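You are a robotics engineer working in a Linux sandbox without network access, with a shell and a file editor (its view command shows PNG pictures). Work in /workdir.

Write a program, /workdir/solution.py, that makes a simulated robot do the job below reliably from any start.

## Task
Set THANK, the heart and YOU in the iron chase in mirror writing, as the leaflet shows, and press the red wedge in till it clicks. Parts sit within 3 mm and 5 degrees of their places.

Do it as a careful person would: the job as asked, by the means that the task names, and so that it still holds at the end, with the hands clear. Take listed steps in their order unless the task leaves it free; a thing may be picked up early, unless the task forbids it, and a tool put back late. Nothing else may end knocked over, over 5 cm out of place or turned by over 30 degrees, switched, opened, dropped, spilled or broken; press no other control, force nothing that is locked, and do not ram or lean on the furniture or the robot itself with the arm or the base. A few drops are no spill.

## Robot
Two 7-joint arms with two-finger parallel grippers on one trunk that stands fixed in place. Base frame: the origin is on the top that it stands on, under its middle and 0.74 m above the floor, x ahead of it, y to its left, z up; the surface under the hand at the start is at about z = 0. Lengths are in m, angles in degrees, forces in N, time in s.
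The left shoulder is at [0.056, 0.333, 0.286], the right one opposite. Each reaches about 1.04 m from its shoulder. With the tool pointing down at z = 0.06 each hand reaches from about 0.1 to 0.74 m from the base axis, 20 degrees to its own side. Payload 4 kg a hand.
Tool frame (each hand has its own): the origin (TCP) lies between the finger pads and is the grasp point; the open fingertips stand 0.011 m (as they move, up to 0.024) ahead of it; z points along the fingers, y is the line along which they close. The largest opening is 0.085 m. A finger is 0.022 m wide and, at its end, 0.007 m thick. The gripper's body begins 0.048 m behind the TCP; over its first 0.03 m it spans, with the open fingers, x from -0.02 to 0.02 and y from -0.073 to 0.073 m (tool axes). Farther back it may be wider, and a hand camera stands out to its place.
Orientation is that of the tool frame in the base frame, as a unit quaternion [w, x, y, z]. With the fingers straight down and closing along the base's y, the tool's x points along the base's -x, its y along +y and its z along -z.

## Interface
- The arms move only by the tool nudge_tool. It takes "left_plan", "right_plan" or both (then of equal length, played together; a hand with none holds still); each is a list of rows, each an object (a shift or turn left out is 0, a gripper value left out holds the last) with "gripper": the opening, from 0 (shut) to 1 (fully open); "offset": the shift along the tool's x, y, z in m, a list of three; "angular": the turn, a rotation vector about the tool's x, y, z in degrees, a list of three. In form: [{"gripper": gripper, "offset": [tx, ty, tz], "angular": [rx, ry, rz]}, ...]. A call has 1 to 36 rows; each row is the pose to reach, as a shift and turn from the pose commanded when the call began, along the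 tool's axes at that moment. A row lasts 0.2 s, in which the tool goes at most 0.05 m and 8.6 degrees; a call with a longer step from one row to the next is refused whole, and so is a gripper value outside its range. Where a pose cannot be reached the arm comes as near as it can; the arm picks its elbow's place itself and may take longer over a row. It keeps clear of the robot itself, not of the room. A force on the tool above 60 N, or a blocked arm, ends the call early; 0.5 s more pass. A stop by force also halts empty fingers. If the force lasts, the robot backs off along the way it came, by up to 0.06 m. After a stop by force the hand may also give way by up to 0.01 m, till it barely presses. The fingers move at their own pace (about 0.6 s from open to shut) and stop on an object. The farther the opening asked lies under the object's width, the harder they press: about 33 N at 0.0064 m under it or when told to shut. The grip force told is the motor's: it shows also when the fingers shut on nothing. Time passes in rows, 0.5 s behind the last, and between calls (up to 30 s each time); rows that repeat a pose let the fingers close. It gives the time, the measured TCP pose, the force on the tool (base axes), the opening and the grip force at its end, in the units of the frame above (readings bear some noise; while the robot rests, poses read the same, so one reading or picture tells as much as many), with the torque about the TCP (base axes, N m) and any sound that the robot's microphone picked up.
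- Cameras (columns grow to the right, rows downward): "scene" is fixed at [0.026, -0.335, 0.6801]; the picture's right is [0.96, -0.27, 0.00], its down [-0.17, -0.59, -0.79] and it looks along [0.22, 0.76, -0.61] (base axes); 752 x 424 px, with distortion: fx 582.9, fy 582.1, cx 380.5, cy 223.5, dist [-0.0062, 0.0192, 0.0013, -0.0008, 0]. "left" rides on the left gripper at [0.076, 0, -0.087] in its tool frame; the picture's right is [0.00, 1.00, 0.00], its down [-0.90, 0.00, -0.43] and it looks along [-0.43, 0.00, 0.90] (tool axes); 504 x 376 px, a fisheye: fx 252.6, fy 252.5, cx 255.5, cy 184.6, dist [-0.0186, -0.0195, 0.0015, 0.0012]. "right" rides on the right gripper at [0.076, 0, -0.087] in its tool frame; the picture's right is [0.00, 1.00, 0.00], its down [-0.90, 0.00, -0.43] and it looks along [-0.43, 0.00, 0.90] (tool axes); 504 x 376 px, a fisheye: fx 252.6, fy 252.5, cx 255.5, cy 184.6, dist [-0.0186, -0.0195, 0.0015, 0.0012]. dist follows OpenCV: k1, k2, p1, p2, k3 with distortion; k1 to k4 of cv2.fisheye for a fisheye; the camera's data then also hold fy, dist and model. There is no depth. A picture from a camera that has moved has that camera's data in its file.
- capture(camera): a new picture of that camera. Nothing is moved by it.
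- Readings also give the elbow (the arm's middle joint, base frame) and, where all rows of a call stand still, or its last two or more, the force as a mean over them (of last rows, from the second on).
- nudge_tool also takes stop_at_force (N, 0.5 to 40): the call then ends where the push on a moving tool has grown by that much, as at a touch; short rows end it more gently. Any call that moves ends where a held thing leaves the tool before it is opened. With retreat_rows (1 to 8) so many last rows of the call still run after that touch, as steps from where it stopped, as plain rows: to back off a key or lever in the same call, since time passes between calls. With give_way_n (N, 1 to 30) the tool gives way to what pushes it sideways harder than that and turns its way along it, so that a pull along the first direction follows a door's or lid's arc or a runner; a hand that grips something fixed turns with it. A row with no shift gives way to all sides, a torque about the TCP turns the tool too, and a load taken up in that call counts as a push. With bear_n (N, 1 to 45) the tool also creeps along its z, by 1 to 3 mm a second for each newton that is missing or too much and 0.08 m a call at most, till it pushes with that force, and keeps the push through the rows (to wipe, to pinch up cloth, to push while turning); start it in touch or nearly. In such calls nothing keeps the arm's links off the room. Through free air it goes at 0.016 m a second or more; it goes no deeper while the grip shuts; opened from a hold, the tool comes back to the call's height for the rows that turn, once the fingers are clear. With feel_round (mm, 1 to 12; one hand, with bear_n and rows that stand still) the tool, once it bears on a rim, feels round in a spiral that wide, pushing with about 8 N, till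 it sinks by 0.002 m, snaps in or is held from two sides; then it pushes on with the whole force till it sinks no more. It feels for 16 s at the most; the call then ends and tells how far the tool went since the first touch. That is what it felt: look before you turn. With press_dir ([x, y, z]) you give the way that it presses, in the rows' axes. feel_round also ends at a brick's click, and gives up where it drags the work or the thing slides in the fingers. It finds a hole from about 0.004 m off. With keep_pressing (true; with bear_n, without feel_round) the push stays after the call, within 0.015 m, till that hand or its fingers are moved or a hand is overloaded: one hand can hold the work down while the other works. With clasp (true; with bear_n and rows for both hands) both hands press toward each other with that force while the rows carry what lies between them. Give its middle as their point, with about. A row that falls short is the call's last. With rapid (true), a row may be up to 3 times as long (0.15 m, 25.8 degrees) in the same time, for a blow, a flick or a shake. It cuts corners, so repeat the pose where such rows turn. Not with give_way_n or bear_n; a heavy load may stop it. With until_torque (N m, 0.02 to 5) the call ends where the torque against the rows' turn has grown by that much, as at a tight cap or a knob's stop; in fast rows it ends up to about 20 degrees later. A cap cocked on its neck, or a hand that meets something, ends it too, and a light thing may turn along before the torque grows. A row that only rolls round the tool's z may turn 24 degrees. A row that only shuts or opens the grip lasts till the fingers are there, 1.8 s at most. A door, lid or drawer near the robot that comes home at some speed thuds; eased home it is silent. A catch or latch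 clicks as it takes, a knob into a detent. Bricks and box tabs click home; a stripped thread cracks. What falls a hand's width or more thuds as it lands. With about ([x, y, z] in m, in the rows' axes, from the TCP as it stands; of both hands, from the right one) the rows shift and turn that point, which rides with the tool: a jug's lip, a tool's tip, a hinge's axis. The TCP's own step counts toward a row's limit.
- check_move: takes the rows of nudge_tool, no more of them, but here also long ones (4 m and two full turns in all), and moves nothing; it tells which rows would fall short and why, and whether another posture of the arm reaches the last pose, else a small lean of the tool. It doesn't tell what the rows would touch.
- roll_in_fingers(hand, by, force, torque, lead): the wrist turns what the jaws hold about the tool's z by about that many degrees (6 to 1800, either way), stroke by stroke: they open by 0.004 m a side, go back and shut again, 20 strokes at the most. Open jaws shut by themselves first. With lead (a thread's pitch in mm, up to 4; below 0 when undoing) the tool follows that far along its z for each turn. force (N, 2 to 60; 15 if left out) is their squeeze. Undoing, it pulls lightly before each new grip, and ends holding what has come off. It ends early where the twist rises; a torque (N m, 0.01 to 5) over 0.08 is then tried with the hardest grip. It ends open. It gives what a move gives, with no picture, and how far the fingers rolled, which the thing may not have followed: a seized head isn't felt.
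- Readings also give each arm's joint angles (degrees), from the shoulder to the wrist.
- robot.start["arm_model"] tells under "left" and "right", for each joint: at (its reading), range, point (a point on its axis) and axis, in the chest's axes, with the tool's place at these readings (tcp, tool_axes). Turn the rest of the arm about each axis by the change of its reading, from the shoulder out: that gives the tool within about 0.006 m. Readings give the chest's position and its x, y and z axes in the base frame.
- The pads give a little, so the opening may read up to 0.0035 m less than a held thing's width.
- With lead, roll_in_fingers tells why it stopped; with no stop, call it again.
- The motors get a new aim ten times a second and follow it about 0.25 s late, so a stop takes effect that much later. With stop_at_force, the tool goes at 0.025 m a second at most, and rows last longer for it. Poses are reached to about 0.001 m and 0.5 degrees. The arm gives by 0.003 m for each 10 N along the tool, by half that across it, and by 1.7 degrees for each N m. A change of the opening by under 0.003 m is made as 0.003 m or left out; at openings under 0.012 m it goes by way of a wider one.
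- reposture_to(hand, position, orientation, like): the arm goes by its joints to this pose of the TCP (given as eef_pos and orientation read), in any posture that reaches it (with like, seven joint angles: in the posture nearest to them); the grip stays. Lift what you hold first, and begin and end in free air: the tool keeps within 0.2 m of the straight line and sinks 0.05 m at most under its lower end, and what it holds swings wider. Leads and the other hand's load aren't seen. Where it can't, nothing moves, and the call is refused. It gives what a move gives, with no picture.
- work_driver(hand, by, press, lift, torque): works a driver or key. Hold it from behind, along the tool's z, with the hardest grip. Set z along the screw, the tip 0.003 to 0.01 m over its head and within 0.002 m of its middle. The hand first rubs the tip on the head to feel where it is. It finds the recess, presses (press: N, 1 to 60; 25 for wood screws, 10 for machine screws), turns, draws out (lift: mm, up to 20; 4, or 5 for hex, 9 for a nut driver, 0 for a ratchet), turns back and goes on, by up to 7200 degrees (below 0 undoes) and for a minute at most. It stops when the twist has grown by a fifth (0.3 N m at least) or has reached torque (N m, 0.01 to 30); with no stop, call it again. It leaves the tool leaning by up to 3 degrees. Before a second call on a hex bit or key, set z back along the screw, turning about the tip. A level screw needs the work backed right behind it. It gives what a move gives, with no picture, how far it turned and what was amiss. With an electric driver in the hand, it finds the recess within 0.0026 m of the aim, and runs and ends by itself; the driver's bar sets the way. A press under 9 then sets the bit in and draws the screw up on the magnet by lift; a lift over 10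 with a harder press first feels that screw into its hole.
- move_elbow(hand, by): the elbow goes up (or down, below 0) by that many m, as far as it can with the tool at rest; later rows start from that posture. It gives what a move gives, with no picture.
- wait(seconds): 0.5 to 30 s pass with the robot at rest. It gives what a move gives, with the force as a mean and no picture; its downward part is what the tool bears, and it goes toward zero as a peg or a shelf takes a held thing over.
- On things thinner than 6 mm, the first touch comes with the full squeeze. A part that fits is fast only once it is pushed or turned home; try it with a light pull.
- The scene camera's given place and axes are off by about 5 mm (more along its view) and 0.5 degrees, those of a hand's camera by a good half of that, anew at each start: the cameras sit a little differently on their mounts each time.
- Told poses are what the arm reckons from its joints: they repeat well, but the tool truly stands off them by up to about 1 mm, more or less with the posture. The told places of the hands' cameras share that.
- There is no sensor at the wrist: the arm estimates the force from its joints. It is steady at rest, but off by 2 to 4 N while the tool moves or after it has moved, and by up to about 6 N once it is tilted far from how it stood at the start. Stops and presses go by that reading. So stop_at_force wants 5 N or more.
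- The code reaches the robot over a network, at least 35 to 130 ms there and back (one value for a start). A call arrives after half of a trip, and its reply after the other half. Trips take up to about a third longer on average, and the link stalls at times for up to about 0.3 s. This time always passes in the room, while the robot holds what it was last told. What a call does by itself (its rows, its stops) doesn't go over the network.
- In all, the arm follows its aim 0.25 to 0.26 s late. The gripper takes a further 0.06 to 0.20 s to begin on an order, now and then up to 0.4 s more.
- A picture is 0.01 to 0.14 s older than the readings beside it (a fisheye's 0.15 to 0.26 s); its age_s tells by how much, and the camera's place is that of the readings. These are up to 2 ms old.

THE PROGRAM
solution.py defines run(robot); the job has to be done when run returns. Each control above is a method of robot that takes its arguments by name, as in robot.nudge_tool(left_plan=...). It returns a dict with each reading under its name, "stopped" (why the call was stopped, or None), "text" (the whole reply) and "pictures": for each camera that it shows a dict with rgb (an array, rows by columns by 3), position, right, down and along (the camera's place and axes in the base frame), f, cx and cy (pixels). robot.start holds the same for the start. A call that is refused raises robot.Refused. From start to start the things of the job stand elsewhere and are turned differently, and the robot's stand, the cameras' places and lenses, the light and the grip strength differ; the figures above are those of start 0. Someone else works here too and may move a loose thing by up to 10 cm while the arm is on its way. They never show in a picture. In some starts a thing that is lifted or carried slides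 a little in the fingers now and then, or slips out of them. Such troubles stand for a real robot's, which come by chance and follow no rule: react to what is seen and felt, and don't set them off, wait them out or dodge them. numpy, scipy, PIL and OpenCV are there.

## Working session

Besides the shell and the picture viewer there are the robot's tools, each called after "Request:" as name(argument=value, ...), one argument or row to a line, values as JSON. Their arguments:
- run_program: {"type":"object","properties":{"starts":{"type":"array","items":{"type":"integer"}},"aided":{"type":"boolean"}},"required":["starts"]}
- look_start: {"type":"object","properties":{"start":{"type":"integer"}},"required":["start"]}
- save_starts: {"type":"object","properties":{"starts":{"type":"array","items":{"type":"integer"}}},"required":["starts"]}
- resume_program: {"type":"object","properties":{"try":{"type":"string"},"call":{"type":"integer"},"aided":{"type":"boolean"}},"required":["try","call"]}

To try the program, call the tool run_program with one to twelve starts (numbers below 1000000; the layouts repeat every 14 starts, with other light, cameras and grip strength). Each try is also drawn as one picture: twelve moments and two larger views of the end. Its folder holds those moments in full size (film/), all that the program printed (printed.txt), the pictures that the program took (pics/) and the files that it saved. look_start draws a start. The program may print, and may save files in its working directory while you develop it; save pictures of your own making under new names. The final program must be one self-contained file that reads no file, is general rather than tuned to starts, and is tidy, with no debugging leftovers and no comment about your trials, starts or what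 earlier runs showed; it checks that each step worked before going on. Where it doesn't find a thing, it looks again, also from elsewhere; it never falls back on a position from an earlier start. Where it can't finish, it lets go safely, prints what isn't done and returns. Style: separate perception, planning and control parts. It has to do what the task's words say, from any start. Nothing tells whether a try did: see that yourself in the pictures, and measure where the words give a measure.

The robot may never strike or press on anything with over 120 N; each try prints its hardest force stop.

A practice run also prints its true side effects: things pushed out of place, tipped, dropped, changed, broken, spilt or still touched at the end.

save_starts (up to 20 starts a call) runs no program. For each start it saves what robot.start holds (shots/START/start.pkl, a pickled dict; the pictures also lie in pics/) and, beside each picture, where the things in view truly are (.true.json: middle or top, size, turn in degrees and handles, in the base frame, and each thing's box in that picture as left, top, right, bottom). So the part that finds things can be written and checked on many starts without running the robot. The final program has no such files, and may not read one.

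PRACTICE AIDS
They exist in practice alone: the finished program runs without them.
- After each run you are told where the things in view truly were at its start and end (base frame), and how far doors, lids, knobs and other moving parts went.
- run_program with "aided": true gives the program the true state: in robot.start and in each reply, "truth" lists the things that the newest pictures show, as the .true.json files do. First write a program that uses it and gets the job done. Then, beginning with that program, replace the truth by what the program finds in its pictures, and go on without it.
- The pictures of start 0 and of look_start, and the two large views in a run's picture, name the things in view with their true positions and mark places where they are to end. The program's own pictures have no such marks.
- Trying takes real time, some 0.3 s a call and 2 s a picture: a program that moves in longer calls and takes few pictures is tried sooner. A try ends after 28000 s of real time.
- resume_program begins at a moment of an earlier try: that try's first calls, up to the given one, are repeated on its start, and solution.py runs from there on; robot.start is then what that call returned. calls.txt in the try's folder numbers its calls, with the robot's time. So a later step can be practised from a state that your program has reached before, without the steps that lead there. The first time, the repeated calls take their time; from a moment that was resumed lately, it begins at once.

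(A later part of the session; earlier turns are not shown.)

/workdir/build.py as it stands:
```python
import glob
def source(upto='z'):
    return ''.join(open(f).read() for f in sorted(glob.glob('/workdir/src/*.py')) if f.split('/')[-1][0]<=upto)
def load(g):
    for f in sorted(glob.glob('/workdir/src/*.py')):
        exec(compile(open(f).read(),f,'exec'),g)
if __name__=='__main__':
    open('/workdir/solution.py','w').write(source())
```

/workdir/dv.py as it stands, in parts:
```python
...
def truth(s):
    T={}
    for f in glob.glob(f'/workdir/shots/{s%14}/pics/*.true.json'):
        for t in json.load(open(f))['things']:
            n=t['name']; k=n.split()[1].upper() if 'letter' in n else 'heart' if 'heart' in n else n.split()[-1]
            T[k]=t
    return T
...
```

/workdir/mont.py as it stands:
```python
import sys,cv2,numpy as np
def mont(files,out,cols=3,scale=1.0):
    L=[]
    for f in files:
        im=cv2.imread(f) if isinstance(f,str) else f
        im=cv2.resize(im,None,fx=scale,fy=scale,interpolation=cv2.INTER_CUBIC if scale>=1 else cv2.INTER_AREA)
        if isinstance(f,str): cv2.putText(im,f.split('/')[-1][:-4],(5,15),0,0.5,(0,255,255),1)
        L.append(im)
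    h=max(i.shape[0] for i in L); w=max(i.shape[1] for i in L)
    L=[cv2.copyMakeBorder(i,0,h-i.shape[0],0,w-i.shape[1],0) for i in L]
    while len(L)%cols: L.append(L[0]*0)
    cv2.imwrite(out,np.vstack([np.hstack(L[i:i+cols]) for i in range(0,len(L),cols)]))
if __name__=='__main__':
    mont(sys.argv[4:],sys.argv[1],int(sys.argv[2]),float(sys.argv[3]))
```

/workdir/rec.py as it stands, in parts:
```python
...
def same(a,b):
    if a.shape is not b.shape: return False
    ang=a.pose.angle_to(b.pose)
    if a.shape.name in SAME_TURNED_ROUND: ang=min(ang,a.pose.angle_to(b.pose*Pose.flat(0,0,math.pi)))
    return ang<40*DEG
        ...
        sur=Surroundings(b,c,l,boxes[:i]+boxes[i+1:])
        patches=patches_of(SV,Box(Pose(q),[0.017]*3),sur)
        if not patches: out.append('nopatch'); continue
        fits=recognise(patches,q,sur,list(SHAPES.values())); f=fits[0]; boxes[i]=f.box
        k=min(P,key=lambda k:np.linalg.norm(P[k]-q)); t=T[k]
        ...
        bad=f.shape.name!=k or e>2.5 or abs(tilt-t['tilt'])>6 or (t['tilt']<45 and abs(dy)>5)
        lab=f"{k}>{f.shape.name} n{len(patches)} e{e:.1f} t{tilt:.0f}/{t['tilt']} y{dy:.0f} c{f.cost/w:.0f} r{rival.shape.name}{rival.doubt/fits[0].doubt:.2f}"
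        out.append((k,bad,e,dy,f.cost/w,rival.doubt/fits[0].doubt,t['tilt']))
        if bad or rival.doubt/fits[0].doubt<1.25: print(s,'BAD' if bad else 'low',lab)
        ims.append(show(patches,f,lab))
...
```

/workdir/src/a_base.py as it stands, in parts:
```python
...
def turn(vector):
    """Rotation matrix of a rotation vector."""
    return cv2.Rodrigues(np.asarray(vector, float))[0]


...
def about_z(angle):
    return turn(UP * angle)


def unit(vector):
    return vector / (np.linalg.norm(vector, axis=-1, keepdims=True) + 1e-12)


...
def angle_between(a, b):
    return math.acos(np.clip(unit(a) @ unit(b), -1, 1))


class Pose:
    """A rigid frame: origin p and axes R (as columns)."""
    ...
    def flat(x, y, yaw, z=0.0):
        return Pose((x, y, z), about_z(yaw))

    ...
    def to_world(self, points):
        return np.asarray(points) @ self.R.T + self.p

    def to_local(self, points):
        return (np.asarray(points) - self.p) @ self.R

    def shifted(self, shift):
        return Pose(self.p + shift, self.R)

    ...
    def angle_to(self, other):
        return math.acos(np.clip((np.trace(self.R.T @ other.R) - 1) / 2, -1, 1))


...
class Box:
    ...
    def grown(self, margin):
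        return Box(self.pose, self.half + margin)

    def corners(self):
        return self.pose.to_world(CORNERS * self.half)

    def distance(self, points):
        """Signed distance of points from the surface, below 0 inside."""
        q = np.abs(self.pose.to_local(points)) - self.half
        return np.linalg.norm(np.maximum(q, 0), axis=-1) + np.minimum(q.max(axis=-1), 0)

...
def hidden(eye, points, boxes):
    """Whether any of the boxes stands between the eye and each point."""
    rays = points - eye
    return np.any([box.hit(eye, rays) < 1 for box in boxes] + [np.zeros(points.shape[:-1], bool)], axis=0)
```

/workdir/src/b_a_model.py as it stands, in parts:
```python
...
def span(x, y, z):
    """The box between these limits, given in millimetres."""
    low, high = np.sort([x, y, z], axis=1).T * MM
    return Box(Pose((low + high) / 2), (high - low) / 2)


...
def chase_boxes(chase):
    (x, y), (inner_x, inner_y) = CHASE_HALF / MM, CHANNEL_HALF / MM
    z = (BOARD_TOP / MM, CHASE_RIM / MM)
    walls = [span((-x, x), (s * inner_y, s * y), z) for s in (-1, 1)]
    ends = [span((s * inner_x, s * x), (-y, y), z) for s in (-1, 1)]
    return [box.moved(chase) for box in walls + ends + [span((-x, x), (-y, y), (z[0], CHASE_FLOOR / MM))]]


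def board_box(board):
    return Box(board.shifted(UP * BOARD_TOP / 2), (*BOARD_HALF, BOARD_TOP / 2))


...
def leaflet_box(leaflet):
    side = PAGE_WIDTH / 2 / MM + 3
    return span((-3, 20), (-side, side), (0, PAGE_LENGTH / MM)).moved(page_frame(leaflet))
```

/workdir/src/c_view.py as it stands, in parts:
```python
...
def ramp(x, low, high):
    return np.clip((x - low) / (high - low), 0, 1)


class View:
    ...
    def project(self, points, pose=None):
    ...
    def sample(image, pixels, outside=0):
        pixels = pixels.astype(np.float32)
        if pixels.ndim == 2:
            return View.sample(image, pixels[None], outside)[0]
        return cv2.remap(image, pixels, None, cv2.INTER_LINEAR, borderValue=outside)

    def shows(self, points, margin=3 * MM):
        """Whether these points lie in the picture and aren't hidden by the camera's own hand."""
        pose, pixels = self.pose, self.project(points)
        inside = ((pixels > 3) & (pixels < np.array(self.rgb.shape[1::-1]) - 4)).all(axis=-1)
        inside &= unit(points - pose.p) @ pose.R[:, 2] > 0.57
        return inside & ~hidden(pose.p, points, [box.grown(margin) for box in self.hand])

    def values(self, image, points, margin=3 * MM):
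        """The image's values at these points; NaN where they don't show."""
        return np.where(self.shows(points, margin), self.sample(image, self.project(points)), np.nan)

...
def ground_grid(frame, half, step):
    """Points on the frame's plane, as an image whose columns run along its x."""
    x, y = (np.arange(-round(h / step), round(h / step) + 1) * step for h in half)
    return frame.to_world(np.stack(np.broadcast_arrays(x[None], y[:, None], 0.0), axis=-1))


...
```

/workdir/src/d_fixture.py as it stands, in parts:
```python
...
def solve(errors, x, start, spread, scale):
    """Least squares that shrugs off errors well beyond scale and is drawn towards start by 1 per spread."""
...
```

```bash
cd /workdir && cat > src/e_pieces.py <<'E'


# ======================================================================================================
# Perception: the pieces, by drawing their shapes and comparing that with the pictures
# ======================================================================================================

PATCH_REACH, PATCH_STEP, OVERSAMPLING = 29 * MM, 1 * MM, 3
PATCH_SIZE = 2 * round(PATCH_REACH / PATCH_STEP) + 1
LAYERS, LAYER_WEIGHTS = (255 * np.eye(4)).tolist(), np.float32([1, 0.4, 0.4])
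DISC = cv2.getStructuringElement(cv2.MORPH_ELLIPSE, (9, 9))
CUBE_TURNS = Rotation.create_group("O").as_matrix().round()
TURNS_BETWEEN = [about_z(yaw * DEG) for yaw in range(0, 360, 18) if yaw % 90]
FREE, FLAT = np.eye(6), np.eye(6)[[0, 1, 5]]
PROBE = np.array([0.6 * MM] * 3 + [2.5 * DEG] * 3)


class Surroundings:
    """What may hide a piece, what it may rest on, and what has a piece's colours without being it."""

    def __init__(self, board, chase, leaflet, others=()):
        self.board, self.chase, self.others = board, chase, list(others)
        self.supports = [board_box(board)] + chase_boxes(chase) + self.others
        self.marks = span((-110, -87), (-25, 25), (CHASE_FLOOR / MM, CHASE_RIM / MM)).moved(chase)
        self.solids = self.supports + ROBOT_BOXES + [leaflet_box(leaflet)]
        self.coloured = [box.grown(1.5 * MM) for box in self.others] + [leaflet_box(leaflet).grown(4 * MM)]

    def lookalikes(self, eye, rays):
        """For wood and for red, the rays that end on something else of that colour."""
        on_top = self.board.to_local(eye + rays * ((BOARD_TOP - eye[2]) / rays[..., 2:]))
        border = (self.supports[0].grown(1.5 * MM).hit(eye, rays) < np.inf) & (
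            np.abs(on_top[..., :2]) > MAT_HALF - 1.5 * MM).any(axis=-1)
        both = hidden(eye, eye + 10 * rays, self.coloured)
        return np.stack([both | border, both | (self.marks.hit(eye, rays) < np.inf)], axis=-1)

    def height_over(self, points):
        """How far these points could sink before the first of them rests on something."""
        sky, floor = points * (1, 1, 0) + UP, np.zeros(len(points))
        for box in self.supports:
            if box.distance(points[0]) < 45 * MM:
                floor = np.maximum(floor, 1 - Box(box.pose, box.half - (MM, MM, 0)).hit(sky, -UP))
        return (points[:, 2] - floor).min()

    def beyond_edges(self, point):
        """For board and chase, how far the point lies outside its nearest edge, and which way that edge faces."""
        for frame, half in ((self.board, BOARD_HALF), (self.chase, CHASE_HALF)):
            local = frame.to_local(point)[:2]
            axis = (np.abs(local) - half).argmax()
            yield abs(local[axis]) - half[axis], frame.R[:, axis] * np.sign(local[axis])

    def levels(self, point):
        """The heights at which a piece near this point could lie flat."""
        (board, _), (chase, _) = self.beyond_edges(point)
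        fixed = ((0, board > 0), (BOARD_TOP, board < 8 * MM and chase > 0), (CHASE_RIM, chase < 8 * MM),
                 (CHASE_FLOOR, chase < 0))
        return [level for level, possible in fixed if possible] + [
            box.corners()[:, 2].max() for box in self.others if np.linalg.norm((box.pose.p - point)[:2]) < 16 * MM]

    def leanings(self, point):
        """The directions in which a piece near this point could lean off an edge or off another piece."""
        (board, off_board), (chase, off_chase) = self.beyond_edges(point)
        across = self.chase.R[:, 1]
        ways = [off_board] * int(-12 * MM < board < 24 * MM) + [off_chase] * int(-12 * MM < chase < 24 * MM)
        ways += [across, -across] * int(chase < -8 * MM)
        return ways + [unit((point - box.pose.p) * (1, 1, 0)) for box in self.others if box.distance(point) < 14 * MM]


class Patch:
    """What one view shows round one piece, as a pinhole camera aimed at it would see that. Its three layers tell
    how warm each place is, whether it has a piece's colour and whether it is red."""

    def __init__(self, view, near, surroundings):
        eye, centre = view.pose.p, near.pose.p
        along = unit(centre - eye)
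        right = unit(np.cross(view.pose.R[:, 1], along))
        self.view, self.distance = view, np.linalg.norm(centre - eye)
        self.frame = Pose(eye, np.stack([right, np.cross(along, right), along], axis=1))
        points = ground_grid(Pose(centre, self.frame.R), (PATCH_REACH, PATCH_REACH), PATCH_STEP)
        pixels, rays = view.project(points), points - eye
        depth = near.hit(eye, rays)
        own = depth < np.inf
        covered = hidden(eye, eye + rays * np.where(own, depth, 0)[..., None], surroundings.solids)
        usable = view.shows(eye + rays * np.where(own, depth, 1)[..., None], 2 * MM)
        usable &= cv2.dilate(np.uint8(covered), np.ones((3, 3))) == 0
        clear = usable * (1 - view.sample(view.burnt, pixels))
        self.visible, self.worth = clear[own].mean(), min(1, 0.18 / self.distance)
        self.weight = np.float32(clear * self.worth).reshape(-1, 1)
        self.blur = math.hypot(self.distance / 200, 0.4 * MM) / PATCH_STEP
        warm, wood, red = (view.sample(image, pixels) for image in (view.warm, view.wood, view.red))
        lookalike = surroundings.lookalikes(eye, rays)
        sure = warm[own & usable & (wood + red > 0.7)]
        scale = max(np.percentile(sure, 75), 8) if len(sure) > 40 else 30
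        self.seen = np.dstack([warm / np.float32(scale), wood + red, red]).reshape(-1, 3)
        self.background = self.seen * np.dstack([lookalike.any(axis=-1)] * 2 + [lookalike[..., 1]]).reshape(-1, 3)
        self.unexplained = np.square((self.seen - self.background) * self.weight * LAYER_WEIGHTS).sum()

    def outline(self, points):
        """Places on the oversampled canvas, in sixteenths of a pixel."""
        q = self.frame.to_local(points)
        at = (q[..., :2] / q[..., 2:] * self.distance + PATCH_REACH) / PATCH_STEP
        return np.int32(((at + 0.5) * OVERSAMPLING - 0.5) * 16)

    def draw(self, shape, pose):
        """How much of each pixel is filled by the sides across x, y and z and by the raised face or the chamfers."""
        canvas = np.zeros((PATCH_SIZE * OVERSAMPLING, PATCH_SIZE * OVERSAMPLING, 4), np.uint8)
        eye, body = pose.to_local(self.frame.p), self.outline(pose.to_world(shape.body))
        sides = [(cv2.convexHull(body[corners]), axis) for axis, sign, place, corners in shape.sides
                 if sign * (eye[axis] - place) > 0]
        extra = self.outline(pose.to_world(shape.face)) if shape.face.size else [cv2.convexHull(body)]
        extra = [(polygon, 3) for polygon in extra]
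        for polygon, layer in sides + extra if shape.face.size and eye[2] > shape.half[2] - RELIEF else extra + sides:
            cv2.fillPoly(canvas, [polygon], LAYERS[layer], shift=4)
        drawn = cv2.resize(canvas, (PATCH_SIZE, PATCH_SIZE), interpolation=cv2.INTER_AREA) * np.float32(1 / 255)
        return cv2.GaussianBlur(drawn, (0, 0), self.blur).reshape(-1, 4)

    def errors(self, shape, pose, blur=0.0):
        """Drawn minus seen. Each side is given the light that suits it best; a black face has no warmth."""
        drawn = self.draw(shape, pose)
        errors = (1 - drawn @ np.ones((4, 1), np.float32)) * self.background - self.seen
        lit = drawn[:, :3 + int(shape.redness[3])]
        weighted = (lit * self.weight).T
        light = np.linalg.solve(weighted @ lit + 3 * np.eye(len(weighted)), 3 * 0.8 - weighted @ errors[:, 0])
        errors[:, 0] += lit @ np.float32(np.clip(light, 0.25, 1.6))
        errors[:, 1] += drawn @ np.float32([1, 1, 1, shape.redness[3]])
        errors[:, 1] += (1 - shape.redness[3]) * drawn[:, 3] * np.minimum(self.seen[:, 1], 0.6)
        errors[:, 2] += drawn @ shape.redness
        errors *= self.weight * LAYER_WEIGHTS
        return (cv2.GaussianBlur(errors.reshape(PATCH_SIZE, -1, 3), (0, 0), blur) if blur else errors).ravel()


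def patches_of(views, near, surroundings, count=4):
    """The best few views of a place, from as different directions as there are."""
    centre = near.pose.p
    patches = [Patch(view, near, surroundings) for view in views
               if np.linalg.norm(view.pose.p - centre) < 0.36 and view.shows(centre[None], -3 * MM)[0]]
    patches, chosen = [patch for patch in patches if patch.visible > 0.45], []

    def use(patch):
        apart = min([angle_between(patch.frame.R[:, 2], other.frame.R[:, 2]) for other in chosen] + [40 * DEG])
        return patch.visible / patch.distance ** 2 * (apart + 5 * DEG)

    while patches and len(chosen) < count:
        chosen.append(max(patches, key=use))
        patches.remove(chosen[-1])
    return chosen


@dataclass
class Fit:
    shape: Shape
    pose: Pose
    cost: float = math.inf
    level: float = None  # the height of what it lies flat on; None for a piece that leans

    @property
    def box(self):
        return Box(self.pose, self.shape.half)

    @property
    def lean(self):
        """How far the piece is from lying flat on one of its sides."""
        return math.acos(min(1, np.abs(self.pose.R[2]).max()))

    @property
    def doubt(self):
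        """The cost, raised for positions that are rare or have more ways to match by chance."""
        leaning = 1 if self.level is not None else 1.15 if self.lean > 9 * DEG else 1.6
        return self.cost * leaning * (1.15 if self.pose.R[2, 2] < -0.7 else 1)

    def twins(self):
        """The poses in which the piece looks just the same."""
        return [self.pose] + [self.pose * Pose.flat(0, 0, math.pi)] * (self.shape.name in SAME_TURNED_ROUND)

    def agrees_with(self, other):
        return self.shape is other.shape and any(pose.angle_to(other.pose) < 40 * DEG for pose in self.twins())


def mismatch(patches, shape, pose, blur=0.0):
    return np.concatenate([patch.errors(shape, pose, blur) for patch in patches])


def refine(patches, shape, pose, freedoms, surroundings=None, rounds=6, blur=0.0):
    """Moves a shape along the freedoms (shifts and turns in base axes) until it matches the patches best.
    With surroundings it is also held to rest on them."""

    def moved(pose, amounts):
        step = amounts @ freedoms * PROBE
        return Pose(pose.p + step[:3], turn(step[3:]) @ pose.R)

    def errors(pose):
        gap = surroundings.height_over(pose.to_world(shape.skin)) if surroundings else 0.0
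        return np.r_[mismatch(patches, shape, pose, blur), np.clip(gap / MM, -6, 6)]

    now, probes = errors(pose), np.eye(len(freedoms))
    for _ in range(rounds):
        slope = np.stack([errors(moved(pose, probe)) - errors(moved(pose, -probe)) for probe in probes]) / 2
        step = -np.linalg.solve(slope @ slope.T + 0.05 * probes, slope @ now)
        step /= max(1, np.abs(step).max() / 4)
        tried = [(errors(moved(pose, k * step)), k) for k in (0.4, 1, 2)]
        after, k = min(tried, key=lambda result: result[0] @ result[0])
        if after @ after > 0.998 * (now @ now):
            break
        pose, now = moved(pose, k * step), after
    return Fit(shape, pose, float(now @ now))


def laid_flat(shape, pose, level):
    """The nearest pose in which the shape lies flat at that level."""
    axis = np.abs(pose.R[2]).argmax()
    up = pose.R[:, axis] * np.sign(pose.R[2, axis])
    return Pose((*pose.p[:2], level + shape.half[axis]), turn(unit(np.cross(up, UP)) * angle_between(up, UP)) @ pose.R)


def fitted(patches, shape, pose, level, surroundings, **options):
    """A fit that lies flat at the level or, with none, leans as it likes."""
    if level is None:
        return refine(patches, shape, pose, FREE, surroundings, **options)
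    return replace(refine(patches, shape, laid_flat(shape, pose, level), FLAT, **options), level=level)


def rough_fits(patches, centre, surroundings):
    """Fits of a plain block that fills the same outlines: one for each level and one for each way of leaning."""
    filled = [copy.copy(patch) for patch in patches]
    for patch in filled:
        solid = cv2.morphologyEx(patch.seen.reshape(PATCH_SIZE, -1, 3), cv2.MORPH_CLOSE, DISC).reshape(-1, 3)
        patch.seen = solid * np.float32([1, 1, 0])
        patch.background = patch.seen * (patch.background[:, 1:2] != 0)
    yaws, fits = [about_z(yaw * DEG) for yaw in (0, 30, 60)], []
    for level in surroundings.levels(centre):
        fits.append([fitted(filled, PLAIN_BLOCK, Pose(centre, R), level, surroundings, rounds=8, blur=1.5) for R in yaws])
    for way in surroundings.leanings(centre):
        tip = turn(np.cross(UP, way) * 25 * DEG)
        freedoms = np.vstack([FREE[:3], np.r_[0, 0, 0, tip[:, 2]]])
        fits.append([refine(filled, PLAIN_BLOCK, Pose(centre, tip @ R), freedoms, surroundings, 8, 1.5) for R in yaws])
    return [min(tries, key=lambda fit: fit.cost) for tries in fits]


def best_round(patches, fit, turns, count, surroundings):
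    """The best few fits of any shape that has the middle of this fit and is turned from it by one of the turns."""
    middle, guesses = fit.pose * Pose(fit.shape.middle), []
    for shape, R in itertools.product(SHAPES.values(), turns):
        pose = middle * Pose(R=R) * Pose(-shape.middle)
        guesses.append((shape, pose if fit.level is None else laid_flat(shape, pose, fit.level)))
    guesses.sort(key=lambda guess: np.square(mismatch(patches, *guess, 1.5)).sum())
    return [fitted(patches, *guess, fit.level, surroundings) for guess in guesses[:count]]


def rivals(patches, fit, surroundings):
    """The best fits in the same place: several with the face the same way, one with it on each other side."""
    fits = best_round(patches, fit, [R for R in CUBE_TURNS if R[2, 2] == 1], 6, surroundings)
    for normal in np.vstack([np.eye(3)[:2], -np.eye(3)]):
        fits += best_round(patches, fit, [R for R in CUBE_TURNS if R[:, 2] @ normal == 1], 1, surroundings)
    return fits


def recognise(patches, centre, surroundings):
    """Fits of the likeliest shapes in their likeliest positions."""
    fits, roughs = [], rough_fits(patches, centre, surroundings)
    for rough in roughs:
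        if rough.cost < 1.8 * min(other.cost for other in roughs):
            fits += best_round(patches, rough, list(CUBE_TURNS) + TURNS_BETWEEN, 5, surroundings)
    return fits + rivals(patches, min(fits, key=lambda fit: fit.doubt), surroundings)


def piece_spots(views, surroundings):
    """Places on and round the board that have a piece's colours in all views and aren't explained otherwise."""
    step = 3 * MM
    points = ground_grid(surroundings.board.shifted(UP * 17 * MM), BOARD_HALF + 0.12, step)
    votes, voters = np.zeros(points.shape[:2]), np.zeros(points.shape[:2])
    for view in views:
        eye, pixels = view.pose.p, view.project(points)
        colours = np.stack([view.sample(view.wood, pixels), view.sample(view.red, pixels)], axis=-1)
        explained = surroundings.lookalikes(eye, points - eye)
        weight = (view.shows(points) & ~hidden(eye, points, ROBOT_BOXES) & ~explained.all(axis=-1)) * ramp(
            -np.linalg.norm(points - eye, axis=-1), -0.4, -0.2)
        votes += weight * cv2.morphologyEx((colours * ~explained).max(axis=-1), cv2.MORPH_CLOSE, np.ones((3, 3)))
        voters += weight * ~explained[..., 0]
    score = cv2.GaussianBlur(votes, (0, 0), 1.7) / (cv2.GaussianBlur(voters, (0, 0), 1.7) + 0.15)
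    peaks = (score == maximum_filter(score, 11)) & (score > 0.42)
    return list(points[peaks][np.argsort(-score[peaks])])
E
python3 - <<'E'
p='rec.py'; s=open(p).read()
s=s.replace("fits=recognise(patches,q,sur,list(SHAPES.values()))","fits=sorted(recognise(patches,q,sur),key=lambda f:f.doubt)")
s=s.replace("patches=patches_of(SV,","patches=patches_of(V[3:],")
s=s.replace("c{f.cost/w:.0f} r","c{f.cost/w:.0f} m{f.cost/sum(p.unexplained for p in patches):.2f} r")
s=s.replace("if bad or rival.doubt/fits[0].doubt<1.25:","if bad or t['tilt'] or k=='wedge' or rival.doubt/fits[0].doubt<1.25:")
open(p,'w').write(s)
E
export OMP_NUM_THREADS=1 OPENBLAS_NUM_THREADS=1; (python3 rec.py 14 15 16 18 19 20 22 > v/o1.txt &  python3 rec.py 17 21 23 24 25 26 27 > v/o2.txt; wait); cat v/o1.txt v/o2.txt
```

```text
14 low wedge>wedge n4 e0.5 t21/21 y-1 c20 m0.03 rwedge1.45
14 low H>H n4 e0.4 t32/31 y-1 c30 m0.05 rN1.80
14 good upright 10 e 1.3 yaw 0.9 cost [30. 47.] ratio [1.66 1.69 1.72 2.28] 30
15 low wedge>wedge n4 e0.8 t0/0 y0 c27 m0.06 rwedge1.64
15 BAD A>Y n4 e1.3 t90/90 y-122 c11 m0.02 rO1.68
15 BAD Y>N n4 e0.6 t90/90 y-1 c41 m0.05 rH1.00
15 BAD N>K n4 e0.7 t90/90 y51 c27 m0.04 rK1.02
15 good upright 9 e 2.3 yaw 1.6 cost [41. 95.] ratio [1.48 1.56 1.57 1.64] 29
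16 low O>O n4 e1.2 t90/90 y-22 c30 m0.05 rU1.00
16 low wedge>wedge n4 e0.7 t0/0 y1 c26 m0.03 rwedge1.83
16 good upright 11 e 1.0 yaw 1.5 cost [26. 43.] ratio [1.82 1.83 1.97 1.98] 23
18 low H>H n4 e1.1 t90/90 y-90 c53 m0.08 rN1.01
18 low wedge>wedge n4 e0.5 t0/0 y-0 c63 m0.10 rwedge1.78
18 BAD E>T n3 e2.2 t0/0 y-4 c59 m0.10 rS1.06
18 low K>K n2 e1.2 t0/0 y-3 c42 m0.14 rE1.18
18 BAD K>E n2 e14.7 t90/0 y1 c26 m4.81 rE1.00
18 good upright 8 e 1.2 yaw 2.8 cost [41. 63.] ratio [1.18 1.34 1.78 2.07] 19
19 low wedge>wedge n4 e0.6 t0/0 y1 c36 m0.06 rwedge1.25
19 BAD U>S n4 e1.7 t90/90 y-102 c39 m0.06 rT1.00
19 good upright 11 e 1.4 yaw 2.4 cost [27. 43.] ratio [1.25 1.56 1.63 1.97] 23
20 low wedge>wedge n2 e0.9 t0/0 y0 c42 m0.10 rwedge1.19
20 BAD K>O n4 e1.6 t90/90 y-38 c16 m0.03 rU1.00
20 good upright 11 e 1.3 yaw 2.3 cost [29. 49.] ratio [1.19 1.72 2.03 2.2 ] 26
22 low wedge>wedge n2 e0.5 t0/0 y-2 c19 m0.03 rwedge1.17
22 BAD H>H n4 e0.7 t180/90 y42 c25 m0.03 rN1.00
22 BAD O>U n2 e0.9 t0/0 y-5 c169 m0.21 rO1.12
22 low N>N n3 e0.7 t0/0 y-2 c88 m0.14 rH1.22
22 low A>A n4 e1.5 t18/18 y-0 c29 m0.04 rY1.64
22 low K>K n2 e1.1 t0/0 y-0 c132 m0.17 rK1.16
22 good upright 9 e 1.4 yaw 3.0 cost [ 43. 132.] ratio [1.16 1.17 1.22 1.31] 23
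17 low H>H n4 e1.5 t90/90 y-4 c35 m0.06 rU1.12
17 low wedge>wedge n4 e0.6 t0/0 y1 c61 m0.07 rwedge1.34
17 BAD U>U n2 e3.0 t0/0 y2 c40 m0.13 rO2.13
17 good upright 10 e 2.0 yaw 0.7 cost [37. 61.] ratio [1.34 1.61 1.73 1.77] 22
21 BAD N>K n4 e1.6 t90/90 y60 c38 m0.06 rK1.03
21 BAD Y>N n4 e0.3 t90/90 y118 c24 m0.03 rH1.00
21 low H>H n4 e0.6 t25/25 y-0 c26 m0.05 rN2.47
21 low wedge>wedge n4 e0.4 t90/90 y-11 c26 m0.04 rwedge1.63
21 BAD A>Y n4 e0.7 t90/90 y180 c29 m0.04 rA1.10
21 low O>O n4 e0.8 t0/0 y-2 c56 m0.07 rU1.17
21 good upright 7 e 0.8 yaw 1.9 cost [34. 58.] ratio [1.17 1.43 2.09 2.3 ] 28
23 low wedge>wedge n2 e1.1 t0/0 y2 c69 m0.15 rwedge1.09
23 BAD H>K n4 e0.6 t90/90 y11 c52 m0.07 rK1.00
23 low N>N n4 e0.6 t0/0 y1 c75 m0.12 rH1.22
23 good upright 11 e 1.1 yaw 2.0 cost [41. 97.] ratio [1.09 1.22 1.54 1.57] 20
24 low wedge>wedge n4 e0.1 t0/0 y1 c42 m0.08 rwedge1.17
24 low Y>Y n4 e1.1 t26/24 y-0 c28 m0.06 rT1.96
24 BAD U>T n4 e1.2 t90/90 y56 c33 m0.06 rT1.01
24 good upright 10 e 1.0 yaw 1.2 cost [34. 59.] ratio [1.17 1.34 1.86 2.15] 27
25 low wedge>wedge n4 e0.3 t0/0 y-1 c46 m0.07 rwedge1.82
25 low N>N n4 e1.2 t27/25 y-1 c22 m0.06 rH1.87
25 low A>A n4 e0.7 t24/25 y-1 c41 m0.08 rY1.96
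25 good upright 10 e 1.4 yaw 1.9 cost [27. 54.] ratio [1.82 1.91 1.92 2.29] 28
26 BAD A>K n4 e1.4 t180/90 y175 c27 m0.04 rK1.00
26 low wedge>wedge n4 e1.4 t0/0 y-0 c48 m0.06 rwedge1.95
26 good upright 11 e 1.6 yaw 1.3 cost [33. 53.] ratio [1.43 1.69 1.76 1.95] 23
27 low wedge>wedge n4 e0.8 t0/0 y1 c26 m0.04 rwedge1.80
27 low N>N n4 e0.8 t22/20 y-2 c44 m0.11 rH1.41
27 good upright 11 e 1.2 yaw 2.0 cost [28. 90.] ratio [1.35 1.8  2.05 2.16] 25
```

```bash
cd /workdir && cat > t.py <<'E'
from dv import *
for s in (0,1,4,10):
    T=truth(s); print(s,[(k,t['centre'],t['size'],t['yaw']) for k,t in T.items() if k not in SHAPES])
print(json.dumps(truth(0)['T']))
E
python3 t.py; ls runs/007_start11 runs/011_start25 | head -30; cat runs/007_start11/printed.txt | cut -c1-400 | tail -40
```

```text
runs/007_start11:
calls.txt
film
film.png
pics
printed.txt
shots.pkl
solution.py

runs/011_start25:
calls.txt
film
film.png
pics
printed.txt
shots.pkl
solution.py
slide [255.8 205.4  51.2] F [-1.9, 3.2, -0.3] w 0.0281 40.8 None {}
open [255.7 203.7  51.1] F [-2.7, 0.4, -0.5] w 0.0389 0.0 None {}
at piece [244.6 115.9  46.8] F [-1.4, -1.9, 0.1] w 0.0429 0.0 None {}
closed [244.5 115.9  45.7] F [-2.4, -0.4, 0.1] w 0.0281 40.6 None {}
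hover [255.4 399.   66.9] F [-0.7, -0.1, -1.0] w 0.0281 40.7 None {}
adj [255.4 399.1  65.7] F [-0.1, -0.4, -0.4] w 0.0281 41.3 None {}
down [256.8 396.9  52.1] F [-1.2, -4.7, 1.6] w 0.0281 41.0 None {}
slide [256.5 396.   52.5] F [-2.4, 0.9, 0.3] w 0.0281 41.1 None {}
open [256.6 394.6  52.6] F [-1.9, -1.2, -0.6] w 0.0389 0.1 None {}
right to [0.256  0.4016 0.0452] at [0.2565 0.4023 0.0611] F [-0.2, -1.0, 0.5] w 0.0 30.8 q [77.9, 68.8, 17.0, 35.6, -21.3, 66.2, 23.7] stopped stopped in row 9 (right hand): the force on the tool changed by as much as was asked; the commanded pose now lies on the row's line, as far along as the tool got {'stopped in row 9 (right hand)': "the force on the tool changed by as much as was asked; the c
press 6 [256.5 402.3  61.1] F [-0.2, -1.0, 0.5] w 0.0 30.8 stopped in row 9 (right hand): the force on the tool changed by as much as was asked; the commanded pose now lies on the row's line, as far along as the tool got {'stopped in row 9 (right hand)': "the force on the tool changed by as much as was asked; the commanded pose now lies on the row's line, as far along as the tool got"}
right to [0.256  0.4016 0.0452] at [0.2564 0.4024 0.0612] F [0.1, -1.2, 0.9] w 0.0 30.8 q [78.0, 68.3, 16.7, 36.7, -21.1, 65.1, 24.0] stopped stopped in row 7 (right hand): the force on the tool changed by as much as was asked; the commanded pose now lies on the row's line, as far along as the tool got {'stopped in row 7 (right hand)': "the force on the tool changed by as much as was asked; the co
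press 12 [256.4 402.4  61.2] F [0.1, -1.2, 0.9] w 0.0 30.8 stopped in row 7 (right hand): the force on the tool changed by as much as was asked; the commanded pose now lies on the row's line, as far along as the tool got {'stopped in row 7 (right hand)': "the force on the tool changed by as much as was asked; the commanded pose now lies on the row's line, as far along as the tool got"}
right to [0.256  0.4016 0.0452] at [0.2566 0.4026 0.0611] F [-0.9, -1.8, 2.6] w 0.0 30.9 q [78.1, 68.4, 16.6, 36.4, -20.6, 65.3, 23.7] stopped stopped in row 9 (right hand): the force on the tool changed by as much as was asked; the commanded pose now lies on the row's line, as far along as the tool got {'stopped in row 9 (right hand)': "the force on the tool changed by as much as was asked; the c
press 20 [256.6 402.6  61.1] F [-0.9, -1.8, 2.6] w 0.0 30.9 stopped in row 9 (right hand): the force on the tool changed by as much as was asked; the commanded pose now lies on the row's line, as far along as the tool got {'stopped in row 9 (right hand)': "the force on the tool changed by as much as was asked; the commanded pose now lies on the row's line, as far along as the tool got"}
right to [0.256  0.4016 0.0452] at [0.2562 0.4025 0.06  ] F [-1.7, -6.4, 18.1] w 0.0 30.4 q [78.2, 68.3, 16.6, 36.9, -20.5, 64.7, 23.2] stopped None {'heard': 'snap'}
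press 30 [256.2 402.5  60. ] F [-1.7, -6.4, 18.1] w 0.0 30.4 None {'heard': 'snap'}
right to [0.256  0.4016 0.0452] at [0.2564 0.4027 0.0598] F [-4.1, -14.2, 34.7] w 0.0 30.7 q [77.8, 68.3, 16.1, 37.0, -20.6, 64.5, 23.8] stopped None {}
press 40 [256.4 402.7  59.8] F [-4.1, -14.2, 34.7] w 0.0 30.7 None {}
clock: 63.7
left_eef_pos: [0.339, 0.5273, 0.3568]
left_orientation: [0.0, 0.0, 1.0, 0.0]
left_ft_force: [0.0, 0.1, 0.0]
left_ft_torque: [-0.01, 0.04, 0.01]
left_gripper_width: 0.0851
left_grasp_force: 0.0
left_joint angles: [-21.2, 3.8, 15.6, 93.5, -1.0, 82.8, -143.2]
left_elbow: [0.086, 0.346, 0.706]
right_eef_pos: [0.2564, 0.4027, 0.0598]
right_orientation: [-0.078, 0.704, 0.702, 0.076]
right_ft_force: [-4.1, -14.2, 34.7]
right_ft_torque: [-0.33, 0.04, 0.17]
right_gripper_width: 0.0
right_grasp_force: 30.7
right_joint angles: [77.8, 68.3, 16.1, 37.0, -20.6, 64.5, 23.8]
right_elbow: [0.1479, 0.052, 0.4399]
right joints allow a turn about the tool's z of: [210.0, -160.0]
chest position: [0.0, -0.0001, 0.2858]
chest axes: [[1.0, 0.0, 0.0003], [0.0, 1.0, 0.0004], [-0.0003, -0.0004, 1.0]]
right to [0.256  0.4016 0.0972] at [0.2549 0.4005 0.0684] F [1.3, -0.6, -1.1] w 0.0 33.1 q [77.8, 68.2, 16.0, 35.3, -19.8, 67.2, 23.4] stopped None {}Traceback (most recent call last):
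  File "/workdir/t.py", line 3, in <module>
    T=truth(s); print(s,[(k,t['centre'],t['size'],t['yaw']) for k,t in T.items() if k not in SHAPES])
                                        ~^^^^^^^^
KeyError: 'size'
```

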